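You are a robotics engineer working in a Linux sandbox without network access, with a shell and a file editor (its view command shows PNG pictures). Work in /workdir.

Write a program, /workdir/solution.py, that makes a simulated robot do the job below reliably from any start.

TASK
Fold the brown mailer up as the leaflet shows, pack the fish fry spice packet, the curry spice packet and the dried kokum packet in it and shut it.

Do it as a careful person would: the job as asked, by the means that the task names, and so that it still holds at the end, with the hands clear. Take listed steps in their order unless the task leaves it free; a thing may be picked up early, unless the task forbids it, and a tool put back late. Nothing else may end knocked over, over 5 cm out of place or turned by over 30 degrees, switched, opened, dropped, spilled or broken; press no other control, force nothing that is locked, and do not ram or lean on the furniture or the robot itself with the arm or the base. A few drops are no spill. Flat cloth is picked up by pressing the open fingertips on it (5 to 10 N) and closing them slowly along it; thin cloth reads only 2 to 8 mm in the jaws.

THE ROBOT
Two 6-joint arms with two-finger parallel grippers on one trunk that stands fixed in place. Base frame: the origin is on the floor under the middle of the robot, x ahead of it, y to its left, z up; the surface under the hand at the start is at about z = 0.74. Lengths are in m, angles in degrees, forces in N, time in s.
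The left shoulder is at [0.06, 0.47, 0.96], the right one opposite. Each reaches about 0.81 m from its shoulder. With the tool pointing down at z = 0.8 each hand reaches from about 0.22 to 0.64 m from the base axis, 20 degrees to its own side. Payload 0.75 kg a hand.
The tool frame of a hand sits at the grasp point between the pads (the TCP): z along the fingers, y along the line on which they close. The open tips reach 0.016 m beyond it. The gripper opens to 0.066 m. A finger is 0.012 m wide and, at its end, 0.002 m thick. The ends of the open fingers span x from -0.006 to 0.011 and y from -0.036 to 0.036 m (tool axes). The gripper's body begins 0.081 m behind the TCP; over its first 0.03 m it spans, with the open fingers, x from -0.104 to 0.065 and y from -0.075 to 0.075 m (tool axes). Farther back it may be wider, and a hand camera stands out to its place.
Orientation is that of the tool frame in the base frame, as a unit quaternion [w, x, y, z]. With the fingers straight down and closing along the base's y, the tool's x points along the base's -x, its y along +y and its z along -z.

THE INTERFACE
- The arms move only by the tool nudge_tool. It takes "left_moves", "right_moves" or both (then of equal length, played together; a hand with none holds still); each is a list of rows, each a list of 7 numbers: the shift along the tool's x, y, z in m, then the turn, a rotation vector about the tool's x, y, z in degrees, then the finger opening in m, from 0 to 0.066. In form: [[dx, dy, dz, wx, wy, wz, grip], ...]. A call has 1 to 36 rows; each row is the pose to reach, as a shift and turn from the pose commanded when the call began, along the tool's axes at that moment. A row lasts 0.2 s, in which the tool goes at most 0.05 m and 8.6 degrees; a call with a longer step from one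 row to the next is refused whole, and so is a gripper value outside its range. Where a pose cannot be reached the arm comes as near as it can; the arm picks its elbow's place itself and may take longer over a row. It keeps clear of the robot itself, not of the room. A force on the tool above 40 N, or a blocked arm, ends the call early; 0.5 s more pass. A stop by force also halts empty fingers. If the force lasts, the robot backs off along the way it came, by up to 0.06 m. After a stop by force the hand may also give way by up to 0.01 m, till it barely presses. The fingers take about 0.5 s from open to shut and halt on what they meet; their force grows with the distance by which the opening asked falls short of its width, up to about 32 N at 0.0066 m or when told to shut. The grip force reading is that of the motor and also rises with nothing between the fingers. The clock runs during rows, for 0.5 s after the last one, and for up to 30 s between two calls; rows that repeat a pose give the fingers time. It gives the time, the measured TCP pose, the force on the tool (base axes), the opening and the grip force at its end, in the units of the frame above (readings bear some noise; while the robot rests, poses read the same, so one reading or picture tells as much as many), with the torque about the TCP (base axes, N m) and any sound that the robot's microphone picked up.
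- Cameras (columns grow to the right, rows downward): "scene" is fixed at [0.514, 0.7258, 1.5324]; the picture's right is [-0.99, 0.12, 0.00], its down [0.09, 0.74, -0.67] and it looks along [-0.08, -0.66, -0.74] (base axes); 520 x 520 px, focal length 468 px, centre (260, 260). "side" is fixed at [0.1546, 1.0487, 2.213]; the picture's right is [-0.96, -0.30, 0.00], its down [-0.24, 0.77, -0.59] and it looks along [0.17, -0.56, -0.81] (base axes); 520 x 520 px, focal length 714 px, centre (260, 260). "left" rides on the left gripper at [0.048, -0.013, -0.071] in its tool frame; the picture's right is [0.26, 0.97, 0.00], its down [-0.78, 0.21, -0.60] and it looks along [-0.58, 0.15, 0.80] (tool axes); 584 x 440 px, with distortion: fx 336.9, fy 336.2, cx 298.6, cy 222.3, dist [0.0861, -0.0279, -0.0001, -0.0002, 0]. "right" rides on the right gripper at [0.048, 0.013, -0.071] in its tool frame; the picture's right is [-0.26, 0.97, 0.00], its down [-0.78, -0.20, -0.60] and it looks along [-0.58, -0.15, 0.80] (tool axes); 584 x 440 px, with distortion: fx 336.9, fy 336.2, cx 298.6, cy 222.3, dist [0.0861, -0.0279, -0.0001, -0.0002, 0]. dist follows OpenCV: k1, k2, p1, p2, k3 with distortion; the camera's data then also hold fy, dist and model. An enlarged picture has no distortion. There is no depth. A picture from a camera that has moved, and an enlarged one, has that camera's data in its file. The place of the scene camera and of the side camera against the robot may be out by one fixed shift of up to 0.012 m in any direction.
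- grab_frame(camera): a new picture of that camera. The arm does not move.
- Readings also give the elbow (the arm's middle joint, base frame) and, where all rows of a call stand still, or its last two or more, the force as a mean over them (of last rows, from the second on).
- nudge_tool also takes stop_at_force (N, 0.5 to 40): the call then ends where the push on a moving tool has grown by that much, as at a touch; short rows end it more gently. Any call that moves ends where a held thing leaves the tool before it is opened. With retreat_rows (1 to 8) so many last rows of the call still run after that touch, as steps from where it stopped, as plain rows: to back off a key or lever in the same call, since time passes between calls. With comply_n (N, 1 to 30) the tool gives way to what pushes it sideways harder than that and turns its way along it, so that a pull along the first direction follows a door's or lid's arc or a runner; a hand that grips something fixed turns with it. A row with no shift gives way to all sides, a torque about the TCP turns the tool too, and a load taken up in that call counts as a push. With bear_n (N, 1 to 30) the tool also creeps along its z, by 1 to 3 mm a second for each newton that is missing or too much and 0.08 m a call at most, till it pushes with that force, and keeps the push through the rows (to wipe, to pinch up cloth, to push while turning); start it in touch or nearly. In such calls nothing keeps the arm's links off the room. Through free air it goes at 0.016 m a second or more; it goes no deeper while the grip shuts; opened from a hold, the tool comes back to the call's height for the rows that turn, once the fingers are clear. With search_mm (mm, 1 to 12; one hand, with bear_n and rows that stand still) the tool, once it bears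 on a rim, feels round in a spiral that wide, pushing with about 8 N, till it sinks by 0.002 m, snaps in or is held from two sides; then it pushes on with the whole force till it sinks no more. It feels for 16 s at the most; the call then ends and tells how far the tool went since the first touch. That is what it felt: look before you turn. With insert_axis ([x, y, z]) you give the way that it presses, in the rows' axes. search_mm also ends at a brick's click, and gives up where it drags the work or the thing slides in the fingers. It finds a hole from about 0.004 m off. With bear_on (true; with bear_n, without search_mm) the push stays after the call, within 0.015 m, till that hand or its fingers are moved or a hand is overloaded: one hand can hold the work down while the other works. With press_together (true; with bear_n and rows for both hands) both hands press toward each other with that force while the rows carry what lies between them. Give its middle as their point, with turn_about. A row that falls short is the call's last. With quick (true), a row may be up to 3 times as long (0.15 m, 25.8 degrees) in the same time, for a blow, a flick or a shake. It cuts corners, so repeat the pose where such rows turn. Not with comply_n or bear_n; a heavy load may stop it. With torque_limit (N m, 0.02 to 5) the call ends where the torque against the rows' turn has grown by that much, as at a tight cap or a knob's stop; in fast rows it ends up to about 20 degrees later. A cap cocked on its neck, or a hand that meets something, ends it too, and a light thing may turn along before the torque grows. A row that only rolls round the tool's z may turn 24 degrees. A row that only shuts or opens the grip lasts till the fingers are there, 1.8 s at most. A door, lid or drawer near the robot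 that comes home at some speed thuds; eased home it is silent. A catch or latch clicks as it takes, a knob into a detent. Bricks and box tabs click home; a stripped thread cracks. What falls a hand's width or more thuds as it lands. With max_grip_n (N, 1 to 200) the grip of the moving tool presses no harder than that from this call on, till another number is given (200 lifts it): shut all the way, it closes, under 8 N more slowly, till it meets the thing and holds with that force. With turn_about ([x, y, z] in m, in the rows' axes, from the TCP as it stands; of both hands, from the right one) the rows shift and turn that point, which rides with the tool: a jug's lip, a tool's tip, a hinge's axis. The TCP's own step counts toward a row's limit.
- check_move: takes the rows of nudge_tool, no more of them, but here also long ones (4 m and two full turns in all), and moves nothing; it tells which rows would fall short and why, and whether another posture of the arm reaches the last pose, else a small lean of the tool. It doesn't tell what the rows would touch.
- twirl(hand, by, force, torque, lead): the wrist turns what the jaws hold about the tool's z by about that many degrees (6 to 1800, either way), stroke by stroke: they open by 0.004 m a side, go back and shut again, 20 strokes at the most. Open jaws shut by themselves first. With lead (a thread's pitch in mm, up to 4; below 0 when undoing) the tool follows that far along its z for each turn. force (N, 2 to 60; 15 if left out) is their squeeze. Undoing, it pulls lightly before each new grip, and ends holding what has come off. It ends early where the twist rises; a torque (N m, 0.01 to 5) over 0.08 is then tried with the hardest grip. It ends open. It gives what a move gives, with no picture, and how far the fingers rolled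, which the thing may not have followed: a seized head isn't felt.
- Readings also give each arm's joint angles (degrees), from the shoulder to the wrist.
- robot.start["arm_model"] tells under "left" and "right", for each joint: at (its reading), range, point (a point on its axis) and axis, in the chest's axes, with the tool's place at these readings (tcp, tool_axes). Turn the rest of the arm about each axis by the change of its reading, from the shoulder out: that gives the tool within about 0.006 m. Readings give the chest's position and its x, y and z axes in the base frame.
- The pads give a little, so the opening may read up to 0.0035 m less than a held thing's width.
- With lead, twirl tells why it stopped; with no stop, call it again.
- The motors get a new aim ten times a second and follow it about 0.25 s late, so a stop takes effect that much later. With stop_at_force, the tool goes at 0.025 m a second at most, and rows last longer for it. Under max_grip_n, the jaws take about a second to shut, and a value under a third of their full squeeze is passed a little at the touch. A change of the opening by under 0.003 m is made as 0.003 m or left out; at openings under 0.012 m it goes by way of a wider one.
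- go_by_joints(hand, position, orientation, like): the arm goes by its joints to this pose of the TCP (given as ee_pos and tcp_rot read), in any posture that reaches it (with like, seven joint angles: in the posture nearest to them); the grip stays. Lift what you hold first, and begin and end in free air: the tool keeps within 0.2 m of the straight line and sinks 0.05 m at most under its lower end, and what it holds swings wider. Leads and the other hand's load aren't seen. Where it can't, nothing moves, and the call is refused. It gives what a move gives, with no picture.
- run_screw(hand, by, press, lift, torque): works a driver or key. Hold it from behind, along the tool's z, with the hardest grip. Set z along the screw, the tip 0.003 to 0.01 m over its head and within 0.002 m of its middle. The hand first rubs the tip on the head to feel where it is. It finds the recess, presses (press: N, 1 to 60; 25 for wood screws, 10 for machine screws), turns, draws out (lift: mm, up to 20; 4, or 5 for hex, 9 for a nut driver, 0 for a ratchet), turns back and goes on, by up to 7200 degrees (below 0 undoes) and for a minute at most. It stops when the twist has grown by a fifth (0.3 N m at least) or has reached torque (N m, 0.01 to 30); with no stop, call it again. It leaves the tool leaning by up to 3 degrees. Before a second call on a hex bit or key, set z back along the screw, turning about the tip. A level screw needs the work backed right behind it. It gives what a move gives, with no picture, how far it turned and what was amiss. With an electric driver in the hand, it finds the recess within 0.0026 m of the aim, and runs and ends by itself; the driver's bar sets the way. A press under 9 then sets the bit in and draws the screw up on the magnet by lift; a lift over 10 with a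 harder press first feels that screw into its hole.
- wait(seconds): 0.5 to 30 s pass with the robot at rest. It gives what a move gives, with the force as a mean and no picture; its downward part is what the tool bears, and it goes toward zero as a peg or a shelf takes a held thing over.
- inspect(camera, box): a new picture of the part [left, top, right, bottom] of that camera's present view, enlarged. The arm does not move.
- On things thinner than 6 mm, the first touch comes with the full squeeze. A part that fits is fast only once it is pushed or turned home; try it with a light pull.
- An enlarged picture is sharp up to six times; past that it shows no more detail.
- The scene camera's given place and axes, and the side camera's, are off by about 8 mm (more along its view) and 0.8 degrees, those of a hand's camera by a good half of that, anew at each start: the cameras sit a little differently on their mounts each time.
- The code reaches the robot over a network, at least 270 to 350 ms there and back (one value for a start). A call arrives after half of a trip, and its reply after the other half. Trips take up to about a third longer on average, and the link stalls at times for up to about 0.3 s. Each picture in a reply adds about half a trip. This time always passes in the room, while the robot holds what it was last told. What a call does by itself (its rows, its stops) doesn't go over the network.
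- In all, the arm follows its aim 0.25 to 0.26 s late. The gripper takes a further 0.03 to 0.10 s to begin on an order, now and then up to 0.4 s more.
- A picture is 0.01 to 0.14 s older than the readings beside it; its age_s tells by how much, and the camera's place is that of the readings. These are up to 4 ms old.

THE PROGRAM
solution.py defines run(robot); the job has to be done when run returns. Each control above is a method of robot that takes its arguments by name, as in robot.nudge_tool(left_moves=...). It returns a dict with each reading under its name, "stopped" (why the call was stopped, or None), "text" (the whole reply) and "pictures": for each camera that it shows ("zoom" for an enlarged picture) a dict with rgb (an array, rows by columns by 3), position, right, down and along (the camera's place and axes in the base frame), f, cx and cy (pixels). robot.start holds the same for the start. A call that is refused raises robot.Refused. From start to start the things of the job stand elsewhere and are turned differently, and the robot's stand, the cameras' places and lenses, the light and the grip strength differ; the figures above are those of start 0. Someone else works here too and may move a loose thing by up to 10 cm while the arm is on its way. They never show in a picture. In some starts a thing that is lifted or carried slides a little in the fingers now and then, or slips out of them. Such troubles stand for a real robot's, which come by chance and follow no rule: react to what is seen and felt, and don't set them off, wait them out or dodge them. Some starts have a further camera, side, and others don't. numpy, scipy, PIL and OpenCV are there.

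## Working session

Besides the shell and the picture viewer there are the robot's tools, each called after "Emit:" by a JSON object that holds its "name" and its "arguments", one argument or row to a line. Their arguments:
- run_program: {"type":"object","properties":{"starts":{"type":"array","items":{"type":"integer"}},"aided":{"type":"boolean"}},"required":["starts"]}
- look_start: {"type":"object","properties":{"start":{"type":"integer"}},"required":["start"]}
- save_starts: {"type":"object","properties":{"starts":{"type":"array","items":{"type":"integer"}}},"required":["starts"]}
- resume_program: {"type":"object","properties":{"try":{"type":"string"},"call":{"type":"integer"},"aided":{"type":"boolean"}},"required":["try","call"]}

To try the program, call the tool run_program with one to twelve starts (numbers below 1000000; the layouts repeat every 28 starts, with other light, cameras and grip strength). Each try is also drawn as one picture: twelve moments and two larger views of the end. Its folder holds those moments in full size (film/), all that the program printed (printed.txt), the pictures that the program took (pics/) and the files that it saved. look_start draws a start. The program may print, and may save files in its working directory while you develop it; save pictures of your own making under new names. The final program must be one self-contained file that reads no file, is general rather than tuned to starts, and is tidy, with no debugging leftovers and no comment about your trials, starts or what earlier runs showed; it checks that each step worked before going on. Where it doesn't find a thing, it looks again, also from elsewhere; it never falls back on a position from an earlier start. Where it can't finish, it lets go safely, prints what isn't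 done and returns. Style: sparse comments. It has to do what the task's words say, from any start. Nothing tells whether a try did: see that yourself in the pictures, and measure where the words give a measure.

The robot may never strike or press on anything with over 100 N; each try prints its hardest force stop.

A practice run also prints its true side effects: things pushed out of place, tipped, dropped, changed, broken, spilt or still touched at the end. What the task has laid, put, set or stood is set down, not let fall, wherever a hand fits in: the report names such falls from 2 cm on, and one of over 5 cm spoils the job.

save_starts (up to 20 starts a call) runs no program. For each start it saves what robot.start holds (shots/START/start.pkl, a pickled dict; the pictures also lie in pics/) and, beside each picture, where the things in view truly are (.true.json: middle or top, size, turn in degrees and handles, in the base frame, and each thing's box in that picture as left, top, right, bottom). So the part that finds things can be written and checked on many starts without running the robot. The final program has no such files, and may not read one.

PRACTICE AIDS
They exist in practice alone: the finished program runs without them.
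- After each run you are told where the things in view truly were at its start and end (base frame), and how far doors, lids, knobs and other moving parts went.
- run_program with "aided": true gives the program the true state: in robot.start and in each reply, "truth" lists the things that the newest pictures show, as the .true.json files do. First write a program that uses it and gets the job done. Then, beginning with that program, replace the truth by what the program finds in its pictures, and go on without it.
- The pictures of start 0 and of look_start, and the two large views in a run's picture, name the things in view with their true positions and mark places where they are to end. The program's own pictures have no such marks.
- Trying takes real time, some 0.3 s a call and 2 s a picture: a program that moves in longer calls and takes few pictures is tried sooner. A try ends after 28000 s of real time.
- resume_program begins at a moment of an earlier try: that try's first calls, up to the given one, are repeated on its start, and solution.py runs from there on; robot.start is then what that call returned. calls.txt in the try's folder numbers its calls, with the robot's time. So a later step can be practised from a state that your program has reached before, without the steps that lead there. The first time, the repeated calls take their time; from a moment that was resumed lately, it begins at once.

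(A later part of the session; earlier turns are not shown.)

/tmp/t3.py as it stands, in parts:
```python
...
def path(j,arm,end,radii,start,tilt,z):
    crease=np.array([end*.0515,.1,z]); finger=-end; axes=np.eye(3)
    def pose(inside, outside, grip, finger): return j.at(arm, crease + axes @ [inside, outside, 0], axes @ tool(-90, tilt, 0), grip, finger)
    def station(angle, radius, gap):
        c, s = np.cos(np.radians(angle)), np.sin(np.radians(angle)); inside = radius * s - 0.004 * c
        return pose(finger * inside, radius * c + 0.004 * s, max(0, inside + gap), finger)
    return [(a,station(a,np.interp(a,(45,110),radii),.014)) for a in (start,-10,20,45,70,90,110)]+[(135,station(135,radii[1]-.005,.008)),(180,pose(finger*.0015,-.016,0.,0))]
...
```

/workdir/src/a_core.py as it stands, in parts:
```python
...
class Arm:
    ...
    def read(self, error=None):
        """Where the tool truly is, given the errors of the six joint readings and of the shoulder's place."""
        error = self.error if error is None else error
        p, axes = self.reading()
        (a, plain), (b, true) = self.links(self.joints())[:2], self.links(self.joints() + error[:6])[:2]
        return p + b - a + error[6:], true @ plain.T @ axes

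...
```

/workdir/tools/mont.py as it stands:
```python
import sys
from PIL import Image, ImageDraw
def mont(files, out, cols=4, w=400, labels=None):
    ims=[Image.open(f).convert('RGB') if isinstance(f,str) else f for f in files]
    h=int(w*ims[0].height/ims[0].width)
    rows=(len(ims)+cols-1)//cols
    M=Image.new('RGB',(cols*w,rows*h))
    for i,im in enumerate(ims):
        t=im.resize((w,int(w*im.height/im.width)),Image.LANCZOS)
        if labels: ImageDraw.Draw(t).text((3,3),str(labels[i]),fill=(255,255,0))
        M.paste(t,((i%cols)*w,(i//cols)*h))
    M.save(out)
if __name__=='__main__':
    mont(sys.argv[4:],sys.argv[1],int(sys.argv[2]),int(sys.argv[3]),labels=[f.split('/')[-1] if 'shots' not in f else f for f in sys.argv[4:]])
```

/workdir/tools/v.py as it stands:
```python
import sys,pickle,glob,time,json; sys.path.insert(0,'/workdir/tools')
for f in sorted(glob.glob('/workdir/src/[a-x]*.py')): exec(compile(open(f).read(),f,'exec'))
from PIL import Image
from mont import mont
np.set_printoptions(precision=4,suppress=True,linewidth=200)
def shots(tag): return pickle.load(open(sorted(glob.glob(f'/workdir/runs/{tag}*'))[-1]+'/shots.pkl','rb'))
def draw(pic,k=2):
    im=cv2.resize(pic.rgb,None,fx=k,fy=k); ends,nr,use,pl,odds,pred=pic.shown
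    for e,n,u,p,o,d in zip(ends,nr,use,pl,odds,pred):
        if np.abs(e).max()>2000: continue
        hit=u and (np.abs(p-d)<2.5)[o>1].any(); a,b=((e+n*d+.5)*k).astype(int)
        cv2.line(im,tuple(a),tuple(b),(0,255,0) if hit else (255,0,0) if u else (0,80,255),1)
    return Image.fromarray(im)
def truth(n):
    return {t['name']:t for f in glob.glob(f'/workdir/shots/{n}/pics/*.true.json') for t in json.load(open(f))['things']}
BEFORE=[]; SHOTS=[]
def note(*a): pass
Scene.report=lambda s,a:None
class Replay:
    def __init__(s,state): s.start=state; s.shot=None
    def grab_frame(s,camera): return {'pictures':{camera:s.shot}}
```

```bash
cd /workdir; cat tools/c.py; cat tools/dry.py; ls runs | tail -30; grep -n -A40 '>> pack' runs/090_start107*/notes.txt | cut -c1-200 | head -70
```

```text
# clearances of designed poses, in the mailer's frame
exec(open('/workdir/tools/v.py').read())
import model as Mo, b as Bb
from scipy.spatial import cKDTree
def job(pose):
    j=Job(Replay(pickle.load(open('/workdir/shots/0/start.pkl','rb')))); j.scene.x[30:33]=pose; return j
def local(j,pose): R=rot_z(-j.scene.pose[2]); return R@(pose[0]-j.place([0,0,0])),R@pose[1],pose[2]
def cl(j,arm,pose,A,skip=.012,lim=12,other=None):
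    p,R,w=local(j,pose); d=Mo.clear(p,R,w,A,arm.name,skip); q=arm.solve(*pose[:2]); X=pose[0]+Mo.cloud(w,arm.name)[0]@pose[1].T
    d['plat']=np.maximum(X[:,0]-.175,X[:,2]-.83).min()
    if other: o=j.left if arm is j.right else j.right; d['hand']=cKDTree(other[0]+Mo.cloud(other[2],o.name)[0]@other[1].T).query(X)[0].min()-.005
    return ' '.join('%s=%.0f'%(n,v*1e3) for n,v in d.items() if v*1e3<lim)+' | '+('NO IK' if q is None else ' '.join('%.0f'%x for x in q[2:]))
import sys,pickle,json,glob,os,numpy as np
sys.path.insert(0,'/workdir/tools')
from b import *
class Fake:
    class Refused(Exception): pass
    def __init__(s,n):
        s.start=pickle.load(open(f'/workdir/shots/{n}/start.pkl','rb'))
        s.T={t['name']:t for f in glob.glob(f'/workdir/shots/{n}/pics/*.true.json') for t in json.load(open(f))['things']}
        s.c={h:(np.array(s.start[h+'_ee_pos']),quatR(s.start[h+'_tcp_rot'])) for h in SIDE}; s.w={h:.066 for h in SIDE}; s.n=0; s.t=0; s.job=None
    def rep(s):
        r=dict(s.start); s.n+=1; r['stopped']=None; r['clock']=s.t; r['heard']='click'
        for h in SIDE:
            a=getattr(s.job,h); p,R,w=a.aim; x,y,z,k=Rot.from_matrix(R).as_quat()
            r[h+'_ee_pos']=list(p); r[h+'_tcp_rot']=[k,x,y,z]; r[h+'_width']=max(w,.055 if getattr(s,'packing',0) else .008 if any(x.name in('drag_home','take_wall') for x in __import__('traceback').extract_stack()) else .0055); r[h+'_joint angles']=list(np.insert(a.q,2,0))
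        return r
    def nudge_tool(s,left_moves=None,right_moves=None,**k):
        m=left_moves or right_moves; s.t+=len(m)*.2+.85; assert len(m)<=36
        return s.rep()
    def go_by_joints(s,hand,**k):
        s.t+=2; a=getattr(s.job,hand); a.aim=(*a.links(a.q)[:2],a.aim[2]); return s.rep()
    def wait(s,seconds): s.t+=seconds; return s.rep()
    def grab_frame(s,camera): s.t+=.5; return {'pictures':{camera:s.start['pictures'][camera]}}
    def inspect(s,camera,box): return s.grab_frame(camera)
def dry(n,hook=None):
    os.makedirs('/tmp/dry',exist_ok=True); os.chdir('/tmp/dry'); f=Fake(n); G={}
    exec(compile(open('/workdir/solution.py').read(),'solution.py','exec'),G); G['RESUME']=None; G['TRIES']=0
    init=G['Job'].__init__
    def i2(s,r): init(s,r); f.job=s
    G['Job'].__init__=i2
    def look(s,arm,shift=0,turn=0,**k):
        f.t+=.8
        if not hasattr(f,'found'): f.found=1; m=f.T['brown mailer']; s.expect_pose((*m['centre'][:2],(m['yaw']+180)%180-90))
        s.cov*=1e-4
        for a,v in k.items():
            if a in s.CREASES: s.expect(1,**{a:v[-1]})
        return True
    def packet(s,name,height):
        f.packing=len(f.job.packed)<2 or height<.76
        if height>.7525 or abs(height-.751)<1e-4: return np.array([*f.job.place((0,0,.02)),90]),1
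        t=[v for a,v in f.T.items() if a.startswith(name)][0]; return np.array([*t['centre'],t['yaw']]),1
    G['Scene'].packet=packet; G['Scene'].snap=lambda s,a:None; G['WANT']={}
    pull=G['Job'].pull
    def pull2(s,spot):
        pull(s,spot); t=min((v for a,v in f.T.items() if 'packet' in a),key=lambda v:np.linalg.norm(v['centre']-spot[:3])); t['centre']=[*s.right.aim[0][:2],.752]
    G['Job'].pull=pull2
    G['Scene'].look=look; G['print']=lambda *a,**k:print(*a,**k) if 'file' in k else None
    import model; from scipy.spatial import cKDTree
    W={}; play=G['Rig'].play
    def body(a,pose,h=.012):
        p,R,w=pose; C=model.cloud(w,a.name,h)[0]; X=p+C@R.T; q=ik(a.name,p,R)
        if q is None: return X,X
        e,wr=fk(a.name,q)[2:]; return X,np.linspace(e,wr,12)
    def play2(rig,moves,**k):
        st=[l for l in open('notes.txt') if '>>' in l][-1].split()[-1]; ln=[x.lineno for x in __import__('traceback').extract_stack() if x.name==st]
        for a,(s0,rows) in moves.items():
            o=rig.left if a is rig.right else rig.right
            for i in list(range(0,len(rows),2))+[len(rows)-1]:
                X,F=body(a,rows[i]); Y,H=body(o,moves[o][1][min(i,len(moves[o][1])-1)] if o in moves else o.aim)
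                d={'platform':np.maximum(X[:,0]-.175,X[:,2]-.83).min()-.005,'hands':min(cKDTree(Y).query(X)[0].min(),cKDTree(H).query(X)[0].min()-.03,cKDTree(Y).query(F)[0].min()-.03)-.012}
                for n,v in d.items():
                    if v<0: key=(st,*ln,a.name[0],n); W[key]=min(W.get(key,0),round(v*1e3))
        play(rig,moves,**k)
    if len(sys.argv)<4: G['Rig'].play=play2
    if hook: hook(G,f)
    G['run'](f); t=open('notes.txt').read()
    L=[l.strip() for l in open('log.txt') if l.startswith('LEAN')]
    return f,(t[t.find('FAILED'):].strip() if 'FAILED' in t else '')+(f' {len(L)}x '+max(L,key=lambda l:float(l.split()[2])) if L else '')+(f' {W}' if W else '')
if __name__=='__main__':
    K=set()
    for n in (range(28) if sys.argv[1]=='all' else map(int,sys.argv[1:])):
        f,e=dry(n)
        k=e[e.find("[('"):][:60] if 'FAILED' in e else e[4:16]
        if e and k not in K or sys.argv[1]!='all' or n==0: K.add(k); print(n,f.n,'calls %.0f s'%f.t,e)
088_start60
088_start61
088_start62
088_start63
088_start64
088_start65
088_start66
088_start67
089_start100
089_start101
089_start102
089_start103
089_start104
089_start105
089_start106
089_start107
089_start108
089_start109
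089_start110
089_start111
090_start100
090_start107
090_start108
090_start112
090_start113
090_start114
090_start115
090_start116
090_start117
090_start118
107:241 471s >> pack
108-243 look r 141 5 -1 0.2 front=89(90) back=90(90) lid=-33(-32) tuck=-3(0) lfe=90 lbe=90 lout=89 ltop=92(95) lin=91 rfe=90(90) rbe=90(90) rout=89(90) rtop=90(94) rin=90(86) rwing=-10(-8)?
109-glance fish 0.61 1 -1 4 0 curr 0.83 2 -1 3 1 drie 0.91 -1 13 -20 0
110-glance fish 0.96 5 1 -0 0 curr 0.78 4 1 1 0 drie 0.00 
111-251 down [ 1.2 -1.4  0. ] | 325 114 0 2/0 lbe=90 lfe=90 lin=85 lout=90 ltop=95 lwing=-4 rbe=90 rfe=90 rout=90 rwing=-8
112-252 gripped 55.3 | 325 114 0 2/0 lbe=90 lfe=90 lin=85 lout=90 ltop=95 lwing=-4 rbe=90 rfe=90 rout=90 rwing=-8
113-257 laid [-2.3  0.5 -0.1] w 55.3 | 325 114 -1 2/0 back=90 front=90 lbe=90 lfe=90 lid=-32 lin=85 lout=90 ltop=95 rfe=90 rin=86 rtop=94
114-261 look r 146 6 -1 0.5 front=89(89) back=90(89) lid=-34(-32) tuck=-3(0)? lfe=90 lbe=90 lout=89 ltop=92(94) lin=91 rfe=90(90) rbe=90(90) rout=89(90) rtop=90(93) rin=90(86) rwing=-13(-8)?
115-inside fish fry 0.9605049098664752 3 -2 2 0 in box [-3.  7. 11.] yaw 90 tilt 0
116-glance curr 0.96 5 -2 -0 1 drie 0.89 2 -1 -0 1
117-267 down [-0.8  0.7 -0.5] | 324 114 -1 2/0 lfe=90 lout=90 ltop=94 lwing=-4 rbe=90 rfe=90 rin=86 rout=90 rtop=93 rwing=-8
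118-268 gripped 55.3 | 324 114 -1 2/0 lfe=90 lout=90 ltop=94 lwing=-4 rbe=90 rfe=90 rin=86 rout=90 rtop=93 rwing=-8
119-273 laid [-0.8 -0.4  0.4] w 55.3 | 324 114 -1 2/0 back=89 front=89 lfe=90 lid=-32 lin=85 ltop=94 rbe=90 rfe=90 rin=86 rout=90 rtop=93
120-277 look r 150 5 -1 1.1 front=89(89) back=90(89) lid=-35(-32) tuck=-11(0)? lfe=90 lbe=90 lout=89 ltop=92(94) lin=91 rfe=90(90) rbe=90(90) rout=89(90) rtop=90(93) rin=90(86) rwing=-16(-8)?
121-inside curry 0.9544910522064133 4 -2 1 1 in box [-0. -3. 27.] yaw 90 tilt 0
122-glance drie 0.95 5 -2 2 1
123-284 down [ 1.4  1.5 -2.2] | 285 173 10 -23/12 back=90 lfe=90 lid=-54 ltop=93 rbe=90 rfe=90 rin=87 rout=90 rtop=92 rwing=-23
124-285 gripped 55.3 | 286 177 8 -23/10 lfe=90 lid=-44 lout=90 ltop=93 rbe=90 rfe=90 rin=87 rout=90 rtop=92 rwing=-15
125-290 laid [-1.1  1.   3. ] w 55.3 | 296 250 -1 0/0 back=89 front=90 lid=-34 ltop=92 lwing=-3 rbe=90 rfe=90 rin=88 rout=90 rtop=91 rwing=-12
126-294 look r -141/m146 3 -4 0.5 front=89 back=90 lid=-35 tuck=-9? lfe=90(90) lbe=90 lout=89(90) ltop=92(92) lin=91(88) lwing=-2(-3) rfe=89(90) rbe=89(90) rout=89(90) rtop=90(91) rin=89(88) rwing=-15
127-inside dried kokum 0.6771560876810936 1 -12 24 -3 in box [  22. -138.   45.] yaw 90 tilt 52
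128-glance drie 0.00 
129-glance drie 0.00 
130-glance drie 0.00 
131-glance drie 0.00 
132-glance drie 0.00 
133-glance drie 0.53 2 4 2 -13
134-glance drie 0.00 
135-glance drie 0.00 
136-glance drie 0.00 
137-glance drie 0.00 
138-TROUBLE the dried kokum packet is not to be seen [('pack', 1515), ('locate', 1446)]
139-316 590s >> trouble1
140-323 look l 97/m-74 5 -2 0.5 front=89(90) back=90(89) lid=-34(-34) tuck=-3(0) lfe=90(90) lbe=90(90) lout=89(90) ltop=92(92) lin=91(88) lwing=-4(-3) rfe=89 rbe=89 rout=89 rtop=90 rin=90 rwing=-9
141:323 602s >> pack1
142-325 look r 111/m93 4 -3 0.5 front=89(90) back=90(89) lid=-35(-34) tuck=-3? lfe=90 lbe=90 lout=89 ltop=92(92) lin=91 lwing=-2(-3) rfe=89(90) rbe=89(90) rout=90(90) rtop=90(91) rin=90(88) rwing=-10(
143-328 look l 118/m105 6 -2 0.2 front=89(90) back=90(89) lid=-36(-34) lfe=90(90) lbe=90(90) lout=89(90) ltop=92(92) lin=91(88) lwing=-1(-3)? rfe=89 rbe=89 rout=90 rtop=91 rin=90 rwing=-9
144-331 wall held 8.4 | 298 249 -1 1/0 back=89 front=90 lbe=90 lfe=90 lid=-34 lin=88 lout=90 ltop=92 lwing=-3 rfe=90 rin=89
145-332 carried | 298 249 0 1/0 back=89 front=90 lbe=90 lfe=90 lid=-34 lin=88 lout=90 ltop=92 lwing=-3 rfe=90 rin=89
146-334 carried | 323 112 -1 1/0 back=89 front=90 lbe=90 lfe=90 lid=-34 lin=88 lout=90 ltop=92 lwing=-3 rfe=90 rin=89
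147-338 look l 113/m99 5 -3 1.2 front=89(90) back=90(89) lid=-34(-34) lfe=90(90) lbe=90(90) lout=89(90) ltop=92(92) lin=91(88) lwing=3(-3)? rfe=89 rbe=90 rout=90 rtop=91(91) rin=90 rwing=-8
148-glance drie 0.19 -14 44 -38 0
149-glance drie 0.25 108 41 -39 53
150-glance drie 0.00 
151-glance drie 0.30 53 13 -38 13
152-glance drie 0.00 
153-glance drie 0.29 25 40 -37 -85
154-TROUBLE the dried kokum packet is not to be seen [('pack', 1515), ('locate', 1446)]
155-352 644s >> trouble2
156-358 look l 117/m100 6 -2 1.1 front=89(90) back=90 lid=-34(-34) lfe=90(90) lbe=90(90) lout=89(90) ltop=92(92) lin=91(88) lwing=4(-3)? rfe=89 rbe=90 rout=90 rtop=91 rin=90 rwing=-8(-10)
157:358 653s >> pack2
158-360 look r 127/m106 5 -1 0.8 front=89(90) back=90(89) lid=-34(-34) lfe=90 lbe=90 lout=89 ltop=92(92) lin=91 rfe=89(90) rbe=90(90) rout=90(90) rtop=91(91) rin=90(89) rwing=-11(-10)
159-glance drie 0.21 -35 19 -38 -89
160-glance drie 0.23 65 91 -38 -35
161-glance drie 0.00 
162-glance drie 0.29 50 13 -38 13
163-glance drie 0.00 
164-glance drie 0.31 25 39 -38 -85
165-TROUBLE the dried kokum packet is not to be seen [('pack', 1515), ('locate', 1446)]
166-374 673s >> trouble3
167-380 look l 121 6 -2 1.0 front=89(90) back=90 lid=-35(-34) lfe=90(90) lbe=90(90) lout=89(90) ltop=92(92) lin=91(88) lwing=1(-3)? rfe=89 rbe=89 rout=90 rtop=91 rin=90 rwing=-9(-10)
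168:380 682s >> pack3
169-382 look r 128/m105 5 -1 0.8 front=89(90) back=90(89) lid=-34(-34) lfe=90 lbe=90 lout=89 ltop=92(92) lin=91 rfe=89(90) rbe=89(90) rout=90(90) rtop=91(91) rin=90(89) rwing=-8(-10)?
170-glance drie 0.20 -36 19 -38 -88
171-glance drie 0.26 106 37 -38 55
172-glance drie 0.00 
173-glance drie 0.29 50 13 -38 14
174-glance drie 0.00 
175-glance drie 0.32 25 40 -37 -85
176-TROUBLE the dried kokum packet is not to be seen [('pack', 1515), ('locate', 1446)]
```

```bash
cd /workdir; cat tools/model.py | head -60; cat tools/v.py; python3 - <<'E'
import json,glob
for n in range(28):
    T={t['name']:t for f in glob.glob(f'/workdir/shots/{n}/pics/*.true.json') for t in json.load(open(f))['things']}
    print(n,' | '.join('%s %.0f %.0f %.0f y%.0f'%(k[:4],*[1e3*c for c in t['centre']],t['yaw']) for k,t in T.items() if 'packet' in k or 'tray' in k))
E
```

```text
import sys; sys.path.insert(0,'/workdir/tools')
from b import *
from PIL import Image, ImageDraw
def _panels():
    P={'base':(None,None,None,[(-.0515,-.103),(.0515,-.103),(.0515,.103),(-.0515,.103)])}
    rect=lambda x0,x1,y0,y1:[(x0,y0),(x1,y0),(x1,y1),(x0,y1)]
    P['front']=('base',(-.0515,0),(0,1),rect(-.125,-.0515,-.1,.1))
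    P['back']=('base',(.0515,0),(0,-1),rect(.0515,.125,-.1,.1))
    P['lid']=('back',(.125,0),(0,-1),rect(.125,.224,-.0924,.0924))
    P['tuck']=('lid',(.224,0),(0,-1),[(.224,-.088),(.272,-.088),(.286,-.082),(.292,-.068),(.292,.068),(.286,.082),(.272,.088),(.224,.088)])
    for n,s in (('l',1),('r',-1)):
        m=lambda Q,k=1:[(k*x,s*y) for x,y in Q]
        ear=[(.0545,.1),(.1225,.1),(.1225,.12),(.105,.148),(.0545,.148)]
        P[n+'fe']=('front',(0,s*.1),(s,0),m(ear,-1)); P[n+'be']=('back',(0,s*.1),(s,0),m(ear))
        P[n+'out']=('base',(0,s*.1032),(s,0),m(rect(-.053,.053,.1032,.1763)))
        P[n+'top']=(n+'out',(0,s*.1763),(s,0),m(rect(-.049,.049,.1763,.1833)))
        P[n+'in']=(n+'top',(0,s*.1833),(s,0),m([(-.049,.1833),(.049,.1833),(.0465,.2555),(-.0465,.2555)]))
        P[n+'wing']=('lid',(0,s*.0924),(s,0),m([(.127,.0924),(.217,.0924),(.194,.156),(.17,.155),(.143,.126)]))
    return P
PANELS=_panels()
def frames(A):
    F={}
    for n,(par,piv,ax,poly) in PANELS.items():
        if par is None: F[n]=(np.eye(3),np.array([0,0,.0015])); continue
        R,t=F[par]; Q=Rv(np.radians(A.get(n,0))*np.array([*ax,0.])); p=np.array([*piv,0.])
        F[n]=(R@Q,t+R@(p-Q@p))
    return F
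def _hp(poly):
    V=np.array(poly); E=np.roll(V,-1,0)-V; N=np.c_[E[:,1],-E[:,0]]; N/=np.linalg.norm(N,axis=1)[:,None]
    if (N@(V.mean(0))-(N*V).sum(1)).max()>0: N=-N
    return N,(N*V).sum(1)
HP={n:_hp(p[3]) for n,p in PANELS.items()}
def pdist(X,F,n):
    R,t=F[n]; L=(X-t)@R; N,c=HP[n]; d=(L[...,:2]@N.T-c).max(-1); z=np.abs(L[...,2])-.0015
    return np.where((d<0)&(z<0),np.maximum(d,z),np.hypot(np.maximum(d,0),np.maximum(z,0)))
def _box(x,y,z,h):
    ax=[np.linspace(a,b,int(np.ceil((b-a)/h))+1) for a,b in(x,y,z)]; G=np.stack(np.meshgrid(*ax,indexing='ij'),-1).reshape(-1,3)
    on=sum((G[:,i]==ax[i][0])|(G[:,i]==ax[i][-1]) for i in range(3))
    return G[on>=2]
def cloud(w,hand='left',h=.005):
    P=[];S=[]
    for s in np.arange(0,.0971,h*.8):
        x0,x1=-.006-.316*min(s,.076),.006+.276*min(s,.076); y0,y1=w/2+.052*s,w/2+.002+.36*min(s,.065)
        for k in(1,-1):
            for x in(x0,(x0+x1)/2,x1):
                for y in(y0,y1): P.append([x,k*y,.016-s]); S.append(s)
    cy=-.013*SIDE[hand]
    B=np.vstack([_box((-.025,.025),(-.075,.075),(-.107,-.081),h),_box((-.04,.03),(-.035,.035),(-.14,-.107),h*1.5),_box((-.108,-.06),(-.022,.022),(-.14,-.09),h),_box((-.06,-.03),(-.022,.022),(-.14,-.11),h*1.5),_box((.04,.065),(cy-.018,cy+.018),(-.097,-.071),h),_box((-.03,.03),(-.035,.035),(-.225,-.14),h*2)])
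    return np.vstack([P,B]),np.r_[S,np.full(len(B),.1)]
def clear(p,R,w,A,hand='left',skip=.012,only=None):
    C,S=cloud(w,hand); X=p+C@R.T; F=frames(A); X=X[S>=skip]
    d={n:pdist(X,F,n).min() for n in PANELS}; d['table']=X[:,2].min()
    return d
def show(scenes,out='/workdir/view/m1.png',views=((0,0),(90,0),(0,90)),px=220,k=520,c=(0,0,.1)):
    im=Image.new('RGB',(px*len(scenes),px*len(views)),'white'); D=ImageDraw.Draw(im)
    for i,(A,hands,*lab) in enumerate(scenes):
        F=frames(A)
        for j,(az,el) in enumerate(views):
            V=Rz(az)@Ry(el); f=lambda X:[(i*px+px/2-k*q[1],j*px+px/2-k*q[2]) for q in (np.atleast_2d(X)-c)@V]
            for n,pp in PANELS.items():
import sys,pickle,glob,time,json; sys.path.insert(0,'/workdir/tools')
for f in sorted(glob.glob('/workdir/src/[a-x]*.py')): exec(compile(open(f).read(),f,'exec'))
from PIL import Image
from mont import mont
np.set_printoptions(precision=4,suppress=True,linewidth=200)
def shots(tag): return pickle.load(open(sorted(glob.glob(f'/workdir/runs/{tag}*'))[-1]+'/shots.pkl','rb'))
def draw(pic,k=2):
    im=cv2.resize(pic.rgb,None,fx=k,fy=k); ends,nr,use,pl,odds,pred=pic.shown
    for e,n,u,p,o,d in zip(ends,nr,use,pl,odds,pred):
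        if np.abs(e).max()>2000: continue
        hit=u and (np.abs(p-d)<2.5)[o>1].any(); a,b=((e+n*d+.5)*k).astype(int)
        cv2.line(im,tuple(a),tuple(b),(0,255,0) if hit else (255,0,0) if u else (0,80,255),1)
    return Image.fromarray(im)
def truth(n):
    return {t['name']:t for f in glob.glob(f'/workdir/shots/{n}/pics/*.true.json') for t in json.load(open(f))['things']}
BEFORE=[]; SHOTS=[]
def note(*a): pass
Scene.report=lambda s,a:None
class Replay:
    def __init__(s,state): s.start=state; s.shot=None
    def grab_frame(s,camera): return {'pictures':{camera:s.shot}}
0 fish 361 -252 752 y-93 | curr 455 -262 752 y-100 | drie 550 -271 752 y-94
1 fish 425 -150 752 y-128 | curr 497 -212 752 y-135 | drie 569 -274 752 y-129 | narr 497 -212 745 y-131
2 fish 482 -341 752 y43 | curr 420 -269 752 y36 | drie 359 -197 752 y42 | narr 420 -269 745 y40
3 fish 419 -285 752 y-94 | curr 513 -296 752 y-101 | drie 607 -308 752 y-95
4 fish 440 -294 752 y39 | curr 384 -217 752 y32 | drie 328 -141 752 y38 | narr 384 -217 745 y36
5 fish 463 -199 752 y-135 | curr 526 -270 752 y-142 | drie 589 -340 752 y-136
6 fish 430 -269 752 y-79 | curr 524 -255 752 y-86 | drie 618 -241 752 y-80 | narr 524 -255 745 y-82
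7 fish 418 -326 752 y-93 | curr 512 -336 752 y-100 | drie 606 -346 752 y-94 | narr 512 -336 745 y-96
8 fish 440 -265 752 y13 | curr 424 -172 752 y6 | drie 407 -78 752 y12 | narr 424 -172 745 y10
9 fish 421 -370 752 y-52 | curr 499 -316 752 y-59 | drie 577 -261 752 y-53 | narr 499 -316 745 y-55
10 fish 300 -165 752 y-81 | curr 395 -155 752 y-88 | drie 489 -146 752 y-82 | narr 395 -155 745 y-84
11 fish 364 -317 752 y-81 | curr 459 -307 752 y-88 | drie 553 -296 752 y-82 | narr 459 -307 745 y-84
12 fish 495 -310 752 y81 | curr 402 -290 752 y74 | drie 309 -271 752 y80 | narr 402 -290 745 y78
13 fish 359 -209 752 y-75 | curr 452 -190 752 y-82 | drie 545 -170 752 y-76 | narr 452 -190 745 y-78
14 fish 564 -201 752 y86 | curr 470 -189 752 y79 | drie 375 -178 752 y85
15 fish 325 -292 752 y-112 | curr 411 -332 752 y-119 | drie 497 -372 752 y-113 | narr 411 -332 745 y-115
16 fish 586 -201 752 y140 | curr 521 -270 752 y133 | drie 456 -339 752 y139
17 fish 572 -201 752 y97 | curr 477 -208 752 y90 | drie 382 -214 752 y96
18 fish 614 -249 752 y67 | curr 529 -207 752 y60 | drie 444 -165 752 y66 | narr 529 -207 745 y64
19 fish 413 -238 752 y163 | curr 380 -327 752 y156 | drie 347 -416 752 y162 | narr 380 -327 745 y160
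20 fish 288 -203 752 y-95 | curr 382 -217 752 y-102 | drie 476 -230 752 y-96 | narr 382 -217 745 y-98
21 fish 565 -291 752 y119 | curr 479 -332 752 y112 | drie 394 -374 752 y118 | narr 479 -332 745 y116
22 fish 513 -182 752 y93 | curr 418 -182 752 y86 | drie 323 -182 752 y92
23 fish 327 -259 752 y6 | curr 322 -164 752 y-1 | drie 317 -69 752 y5 | narr 322 -164 745 y3
24 fish 406 -256 752 y-100 | curr 498 -277 752 y-107 | drie 591 -298 752 y-101 | narr 498 -277 745 y-103
25 fish 651 -174 752 y126 | curr 571 -226 752 y119 | drie 492 -278 752 y125
26 fish 337 -356 752 y-23 | curr 378 -270 752 y-30 | drie 419 -184 752 y-24 | narr 378 -270 745 y-26
27 fish 343 -127 752 y-162 | curr 368 -218 752 y-169 | drie 392 -310 752 y-163
```

```bash
cd /workdir; sed -n 1,214p src/c_sight.py
```

```text
# ---------------------------------------------------------------- fitting shapes to pictures

class Picture:
    """A camera picture as brightness and warmth of colour, with the dark robot masked out."""

    def __init__(self, shot):
        self.rgb = shot['rgb']
        self.place = np.array(shot['position'], float)
        self.axes = np.column_stack([shot['right'], shot['down'], shot['along']])
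        self.focal = np.array([shot['f'], shot.get('fy', shot['f'])])
        self.centre = np.array([shot['cx'], shot['cy']]) - 0.5
        self.bend = shot.get('dist', (0, 0))[:2]
        self.logs = np.log(cv2.GaussianBlur(self.rgb.astype(np.float32), (0, 0), 0.7) + 4)
        self.light = self.logs.mean(2)
        self.warm = self.logs[..., 0] - self.logs[..., 2]
        tint = np.maximum(0, cv2.GaussianBlur(self.warm, (0, 0), 2) - np.percentile(self.warm, 20) - 0.05)
        dark = (self.light + 3 * tint < np.percentile(self.light, 75) - 0.9).astype(np.uint8)
        dark = cv2.morphologyEx(dark, cv2.MORPH_OPEN, np.ones((7, 7)))
        self.free = 1 - cv2.dilate(dark, np.ones((9, 9))).astype(np.float32)

    def pixels(self, points):
        """Where points given in the camera's axes appear."""
        flat = points[..., :2] / np.maximum(points[..., 2:], 1e-3)
        square = np.minimum((flat ** 2).sum(-1, keepdims=True), 1.5)
        return flat * (1 + self.bend[0] * square + self.bend[1] * square ** 2) * self.focal + self.centre

    def hide(self, points):
        """Mask out a solid whose corners are given in the camera's axes."""
        hull = cv2.convexHull(self.pixels(points).round().astype(np.int32))
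        cv2.fillConvexPoly(self.free, hull, 0)
        cv2.polylines(self.free, [hull], True, 0, 7)

    def sample(self, layer, pixels):
        flat = pixels.reshape(len(pixels), -1, 2).astype(np.float32)
        values = cv2.remap(layer, flat[..., 0], flat[..., 1], cv2.INTER_LINEAR)
        return values.reshape(pixels.shape[:-1] + layer.shape[2:])

    def across(self, ends, normals, offsets, *layers):
        """Mean profiles of the layers across line pieces."""
        line = ends[:, :1] + (ends[:, 1:] - ends[:, :1]) * np.linspace(0, 1, 9)[:, None]
        grid = line[:, :, None] + (offsets[..., None] * normals[:, None])[:, None]
        return [self.sample(layer, grid).mean(1) for layer in layers]


def drop(profiles, width):
    """Height of a downward step at each place of the profiles."""
    return -2.5 * width * gaussian_filter1d(profiles, width, axis=1, order=1)


def dip(profiles, width):
    return 2.8 * width ** 2 * gaussian_filter1d(profiles, width, axis=1, order=2)


def peaks(scores, offsets, count=5):
    """Offsets and heights of each profile's highest peaks."""
    before, here, after = scores[:, :-2], scores[:, 1:-1], scores[:, 2:]
    heights = np.where((here > before) & (here >= after) & (before > 0) & (after > 0), here, 0)
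    places = offsets[:, 1:-1] + (offsets[:, 1:2] - offsets[:, :1]) * (before - after) / np.minimum(
        2 * (before - 2 * here + after), -1e-6)
    best = np.argsort(-heights, 1)[:, :count]
    return np.take_along_axis(places, best, 1), np.take_along_axis(heights, best, 1)


def associate(slopes, places, odds, noise, mean, cov, beam=60, missed=-0.7):
    """Kalman filter over the pieces that follows the likeliest choices among their peaks."""
    means, covs, scores = mean[None], cov[None], np.zeros(1)
    for i in np.argsort(-odds.max(1) ** 2 / (odds.sum(1) + 1)):
        gains = covs @ slopes[i]
        spread = (gains @ slopes[i] + noise[i] ** 2)[:, None]
        errors = places[i] - (means @ slopes[i])[:, None]
        options = np.log(odds[i] + 1e-9) - errors ** 2 / (2 * spread) - np.log(2 * np.pi * spread) / 2
        options = np.column_stack([options, np.full(len(means), missed)])
        settled = spread < 4 * noise[i] ** 2
        options[settled & (options < options.max(1, keepdims=True))] = -np.inf
        options += scores[:, None]
        best = np.argsort(-options.ravel())[:beam]
        parent, choice = np.divmod(best[options.ravel()[best] > options.max() - 25], options.shape[1])
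        step = gains[parent] / spread[parent] * (choice < odds.shape[1])[:, None]
        means = means[parent] + step * errors[parent, choice % odds.shape[1]][:, None]
        covs = covs[parent] - step[:, :, None] * gains[parent][:, None]
        scores = options[parent, choice]
    return means[0], covs[0], scores[0]


def fit(picture, shape, mean, cov, limit=60, rounds=3):
    """Improve an estimate so that the shape's lines lie on those of the picture.

    shape(x) picks line pieces and returns a function that gives their ends in the camera's axes,
    a point on the inner side of each, and a function that rates profiles across them.
    """
    x, result = mean, (mean, cov, 0.0)
    for turn in range(rounds):
        ends_at, inner, rate = shape(x)
        points = ends_at(x)
        ends = picture.pixels(points)
        middle, run = ends.mean(1), ends[:, 1] - ends[:, 0]
        length = np.linalg.norm(run, axis=1)
        normals = run[:, ::-1] * [1, -1] / (length[:, None] + 1e-9)
        normals *= np.where(((picture.pixels(inner) - middle) * normals).sum(1) > 0, -1, 1)[:, None]
        slopes = np.column_stack([((picture.pixels(ends_at(x + 1e-5 * e)).mean(1) - middle) * normals).sum(1) / 1e-5
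                                  for e in np.eye(len(x))])
        doubt = np.sqrt(((slopes @ cov) * slopes).sum(1))
        reach = np.clip(3 * doubt, 5, limit) if turn < rounds - 1 else np.full(len(doubt), 5)
        spacing = np.clip(0.0008 * picture.focal[0] / np.maximum(points[:, :, 2].mean(1), 0.02), 1, 2.5)
        offsets = spacing[:, None] * np.arange(-reach.max() - 6, reach.max() + 7)
        scores, worth, noise = rate(ends, normals, offsets)
        scores = scores * (np.abs(offsets) < (reach + 3 * spacing)[:, None])
        places, heights = peaks(scores, offsets)
        odds = worth[:, None] * np.minimum(heights, 1.3) ** 2 * np.minimum(length / 15, 1)[:, None]
        use = (points[:, :, 2].min(1) > 0.03) & (length > 4) & (odds.max(1) > 0.5)
        if not use.any():
            break
        step, after, score = associate(slopes[use], places[use], odds[use], (noise * spacing)[use], mean - x, cov)
        picture.shown = ends, normals, use, places, odds, slopes @ step  #dev
        x = x + step
        result = x, after, score
    return result


def cut_lines():
    """Short pieces of the blank's edges and creases: panel, both ends, outward direction, is a crease."""
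    pieces = []
    for index, (name, (_, _, _, outline)) in enumerate(PANELS.items()):
        corners = np.array(outline)
        hinges = [(np.array(point), np.array(axis)) for other, (parent, point, axis, _) in PANELS.items()
                  if parent and name in (other, parent)]
        for a, b in zip(corners, np.roll(corners, -1, 0)):
            length = np.linalg.norm(b - a)
            way = (b - a) / length
            out = way[::-1] * [1, -1]
            out *= np.sign(out @ (a - corners.mean(0)))
            crease = [i for i, (point, axis) in enumerate(hinges)
                      if abs(axis @ out) < 1e-6 and abs((a - point) @ out) < 1e-3]
            if length < 0.018 or crease and (name == 'base' or crease[0] > 0):
                continue
            cuts = np.linspace(0.003, length - 0.003, max(1, round(length / 0.024)) + 1)
            pieces += [(index, [a + way * s, a + way * t], out, bool(crease)) for s, t in zip(cuts, cuts[1:])]
    base = list(PANELS).index('base')
    pieces += [(base, [(-0.009, y), (0.009, y)], (0, np.sign(y)), True) for y in (SLOT, -SLOT)]
    panel, ends, out, crease = map(np.array, zip(*pieces))
    return panel, np.pad(ends, ((0, 0), (0, 0), (0, 1))), np.pad(out, ((0, 0), (0, 1))), crease


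LINES = cut_lines()


def depths(rays, axes, shifts):
    """How far along the rays, in their own lengths, each panel is met."""
    result = np.full((len(PANELS), len(rays)), np.inf)
    for i, (_, _, _, outline) in enumerate(PANELS.values()):
        t = (shifts[i] @ axes[i][:, 2]) / (rays @ axes[i][:, 2] + 1e-12)
        local = ((rays * t[:, None] - shifts[i]) @ axes[i])[:, None, :2] - outline
        sides = np.roll(outline, -1, 0) - np.array(outline)
        turns = np.sign(sides[:, 0] * local[..., 1] - sides[:, 1] * local[..., 0])
        inside = (np.abs(turns.sum(1)) == len(outline)) & (t > 0)
        result[i, inside] = t[inside]
    return result


def mailer_shape(picture, placed, angles):
    """The mailer's visible lines; placed(x) gives each panel's axes and shift in the camera's axes."""
    def shape(x):
        panel, ends, out, crease = LINES
        bend = np.clip(np.r_[0, angles(x)][panel], -100, 100) * crease
        axes, shifts = placed(x)
        middle = np.einsum('nij,nj->ni', axes[panel], ends.mean(1)) + shifts[panel]
        outward = np.einsum('nij,nj->ni', axes[panel], out)
        facing = -np.sign((axes[panel][:, :, 2] * middle).sum(1))
        distance = np.linalg.norm(middle, axis=1)
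        seen = depths(middle, axes, shifts).min(0) > 1 - 0.005 / distance
        backed = np.isfinite(depths(middle + outward * 0.004, axes, shifts).min(0))
        slant = -(outward * middle).sum(1) / distance * ~crease
        mitre = UP - out * np.tan(np.radians(bend / 2))[:, None]
        pick = np.r_[np.flatnonzero(seen), np.flatnonzero(seen & (slant > 0.25))]
        cut = np.arange(len(pick)) >= seen.sum()
        side = np.where((slant[pick] > 0) & ~cut, -1, 1) * facing[pick]
        ends = ends[pick] + (side[:, None] * HALF * mitre[pick])[:, None]
        panel, crease, backed, bent = panel[pick], crease[pick], backed[pick], np.abs(bend[pick]) > 20
        raised = (middle[pick] - shifts[0]) @ axes[0][:, 2] > 0.004

        def ends_at(y):
            axes, shifts = placed(y)
            return np.einsum('nij,nkj->nki', axes[panel], ends) + shifts[panel][:, None]

        def rate(pixels, normals, offsets):
            light, warm, free = picture.across(pixels, normals, offsets, picture.light, picture.warm, picture.free)
            outline = (1.5 * drop(warm, 1.6) - 0.5 * drop(warm, 4.5)) / 0.18
            line = dip(light, 1.8) / np.where(crease, 0.06, 0.15)[:, None]
            step = drop(light, 1.2) / 0.2
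            outline = np.maximum(outline, np.maximum(step / 4, -dip(light, 1.6) / 0.25) * raised[:, None])
            scores = np.select([kind[:, None] for kind in (cut, crease & bent, crease, backed)],
                               [0.6 * step, 0.5 * line + 1.5 * np.abs(step), line, np.maximum(line, np.abs(step))],
                               outline)
            scores = scores * (minimum_filter1d(free, 5, axis=1) > 0.8)
            return scores, np.where(crease | backed | cut, 15, 40), np.where(backed & ~crease, 1.3, 0.9)

        return ends_at, (middle - outward * 0.004)[pick], rate
    return shape


def finger_edge(side, front, outer, back):
    """Point on one of an open finger's four long edges, so far back from its tip, in the tool's axes."""
    return [0.0075 + 0.215 * back if front else -0.002 - 0.346 * back,
            side * (0.0357 + 0.4 * back if outer else 0.033 + 0.092 * back), 0.016 - back]


def finger_shape(picture, seen):
    """The outline of the open fingers; seen(x, points) takes points from the tool's axes to the camera's."""
    ends = []
    for side in (1, -1):
        ends += [[finger_edge(side, edge, edge, back + step) for step in (0.001, 0.008)]
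                 for edge in (True, False) for back in (0, 0.008, 0.016, 0.024)]
```

```bash
cd /workdir; grep -n -A75 '>> pack$' runs/090_start114*/notes.txt | cut -c1-130 | grep -v ' look ' | head -70; python3 - <<'E'
exec(open('/workdir/tools/v.py').read())
S=shots('090_start114')
for i,s in enumerate(S):
    t=[v for k,v in s['T'].items() if k.startswith('curry')]
    if t and t[0].get('tilt',0)>5: print(i,s['n'],s['cam'],{k:v for k,v in t[0].items() if k not in('name',)}); break
import glob,os,pickle
for d in sorted(glob.glob('/workdir/runs/0[6-9]*')):
    if not os.path.exists(d+'/shots.pkl') or not os.path.exists(d+'/notes.txt'): continue
    if 'glance' not in open(d+'/notes.txt').read(): continue
    try: C=pickle.load(open(d+'/log.pkl','rb'))
    except: continue
    L={}
    for c in C:
        for t in (c or {}).get('truth') or []:
            if 'packet' in t['name'] and t.get('tilt',0)>6 and c['call'][0]=='grab_frame' and t['centre'][2]<0.80: L.setdefault(t['name'][:5],[]).append((round(t['tilt']),[round(1e3*x) for x in t['centre']]))
    if L: print(d.split('/')[-1],{k:(len(v),v[0]) for k,v in L.items()})
E
```

```text
104:232 458s >> pack
106-glance fish 0.96 2 -1 8 1 curr 0.95 4 -2 6 1 drie 0.96 6 -1 -5 1
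107-glance fish 0.96 4 -1 -2 1 curr 0.77 4 -0 -3 1 drie 0.12 -0 15 0 17
108-243 down [ 0.6 -0.2 -1.1] | 326 117 0 3/0 front=90 lbe=90 lfe=90 lid=-31 lin=85 lout=90 ltop=95 lwing=-3
109-244 gripped 55.5 | 326 117 0 3/0 front=90 lbe=90 lfe=90 lid=-31 lin=85 lout=90 ltop=95 lwing=-3
110-jump right False [-0. -2.  7.]
112-inside fish fry 0  in box [ 144. -456.   12.] yaw 39 tilt 0
113-glance fish 0.96 1 -1 8 -0 curr 0.95 3 -3 6 1 drie 0.96 5 -1 -5 0
114-glance fish 0.96 4 -0 -1 -0 curr 0.71 5 5 -10 1 drie 0.17 44 -51 0 1
115-261 down [-0.6 -0.6  0. ] | 326 117 0 3/0 lbe=90 lfe=90 lid=-31 lin=85 lout=90 ltop=95 lwing=-3 rwing=-10
116-262 gripped 55.5 | 326 117 0 3/0 lbe=90 lfe=90 lid=-31 lin=85 lout=90 ltop=95 lwing=-3 rwing=-10
117-267 laid [-1.3 -0.7  2.2] w 55.5 | 327 116 0 3/0 back=89 front=90 lbe=90 lfe=90 lid=-32 lin=85 lout=90 ltop=94 rbe=90 rin=86 r
119-inside fish fry 0.9597394377245589 5 -0 0 1 in box [ 0.  4. 11.] yaw 90 tilt 0
120-glance curr 0.96 6 2 -3 1 drie 0.73 3 3 -3 1
121-278 down [-1.6  1.1 -1.3] | 328 115 -1 4/0 lbe=90 lfe=90 lin=86 lout=90 ltop=93 lwing=-3 rbe=90 rin=86 rout=90 rwing=-10
122-279 gripped 55.5 | 328 115 -1 4/0 lbe=90 lfe=90 lin=86 lout=90 ltop=93 lwing=-3 rbe=90 rin=86 rout=90 rwing=-10
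123-jump right False [ 6. -1.  8.]
125-inside curry 0  in box [  46. -268.   26.] yaw 76 tilt 16
126-glance curr 0.58 5 -0 -5 4 drie 0.67 3 -3 8 0
127-glance curr 0.48 5 5 1 -2 drie 0.37 -13 15 -1 -87
128-glance curr 0.55 5 2 1 -1 drie 0.40 -11 17 -8 -89
129-glance curr 0.67 30 91 -67 74 drie 0.47 2 3 -3 1
130-glance curr 0.50 6 5 2 -2 drie 0.38 -13 -14 -2 1
131-glance curr 0.81 18 5 -22 7 drie 0.67 5 -0 2 1
132-glance curr 0.51 8 -0 8 -6 drie 0.38 -14 -14 -2 1
133-glance curr 0.56 6 1 3 -2 drie 0.19 6 -17 -59 32
134-glance curr 0.51 5 61 -35 70 drie 0.56 1 3 -3 2
135-glance curr 0.50 7 -5 12 -6 drie 0.37 -14 -15 -2 1
136-glance curr 0.00  drie 0.56 5 15 -32 -2
137-glance curr 0.38 35 4 -14 25 drie 0.00 
138-glance curr 0.32 -12 -9 -16 -86 drie 0.26 3 -2 0 1
139-glance curr 0.83 13 -12 -15 8 drie 0.69 5 -3 -1 1
140-glance curr 0.48 7 1 5 -5 drie 0.67 2 1 -3 1
141-glance curr 0.54 6 2 2 -2 drie 0.35 -16 6 15 -89
142-glance curr 0.52 -5 21 -10 70 drie 0.60 -1 10 -9 1
143-glance curr 0.48 8 1 6 -5 drie 0.64 3 1 -3 1
144-TROUBLE the curry packet is not to be seen [('pack', 1515), ('locate', 1446)]
145-325 596s >> trouble1
147-332 608s >> pack1
149-glance curr 0.59 4 -1 -4 4 drie 0.67 3 -3 9 1
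150-glance curr 0.47 5 8 -2 -2 drie 0.38 -11 4 -24 1
151-glance curr 0.54 3 -1 8 0 drie 0.44 18 16 -90 -60
152-glance curr 0.63 30 88 -65 73 drie 0.46 2 3 -3 1
153-glance curr 0.50 5 5 2 -2 drie 0.40 -13 -14 -2 1
154-glance curr 0.81 18 5 -22 7 drie 0.67 4 -1 2 1
155-glance curr 0.50 7 0 7 -6 drie 0.50 2 1 -2 1
156-glance curr 0.55 6 1 3 -2 drie 0.31 29 5 -67 -64
157-glance curr 0.51 4 62 -35 71 drie 0.55 2 3 -2 1
158-glance curr 0.52 8 0 8 -6 drie 0.36 -14 -15 -2 1
159-glance curr 0.00  drie 0.55 4 15 -32 -3
160-glance curr 0.38 32 5 -14 25 drie 0.00 
161-glance curr 0.31 -13 -10 -17 -84 drie 0.27 12 -53 -0 11
162-glance curr 0.82 12 -12 -13 8 drie 0.69 9 -11 -13 1
163-glance curr 0.50 6 2 5 -5 drie 0.62 2 1 -2 1
164-glance curr 0.55 6 2 2 -2 drie 0.40 -16 7 13 -88
165-glance curr 0.53 9 72 -43 71 drie 0.70 1 3 -2 1
166-glance curr 0.48 6 3 4 -4 drie 0.60 2 1 -2 1
167-TROUBLE the curry packet is not to be seen [('pack', 1515), ('locate', 1446)]
168-372 661s >> trouble2
170-379 673s >> pack2
171-jump right False [-7. -7. -0.]
173-glance curr 0.57 5 -0 -4 3 drie 0.67 3 -3 9 0
174-glance curr 0.47 5 6 1 -2 drie 0.39 -13 -14 -2 2
175-glance curr 0.55 4 2 1 -0 drie 0.40 -14 -16 -2 1
176-glance curr 0.46 16 3 6 -17 drie 0.53 2 4 -3 1
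177-glance curr 0.49 5 5 2 -1 drie 0.43 -13 -14 -2 1
178-glance curr 0.82 18 5 -22 7 drie 0.67 4 -0 1 1
179-glance curr 0.49 7 0 8 -6 drie 0.52 2 1 -2 1
43 287 right {'centre': [0.393, -0.149, 0.766], 'size': [0.1, 0.056, 0.016], 'yaw': 80.0, 'tilt': 16, 'foot_top_z': [0.743, 0.789]}
090_start107 {'dried': (45, (52, [321, 111, 785]))}
090_start114 {'curry': (77, (16, [393, -149, 766]))}
```

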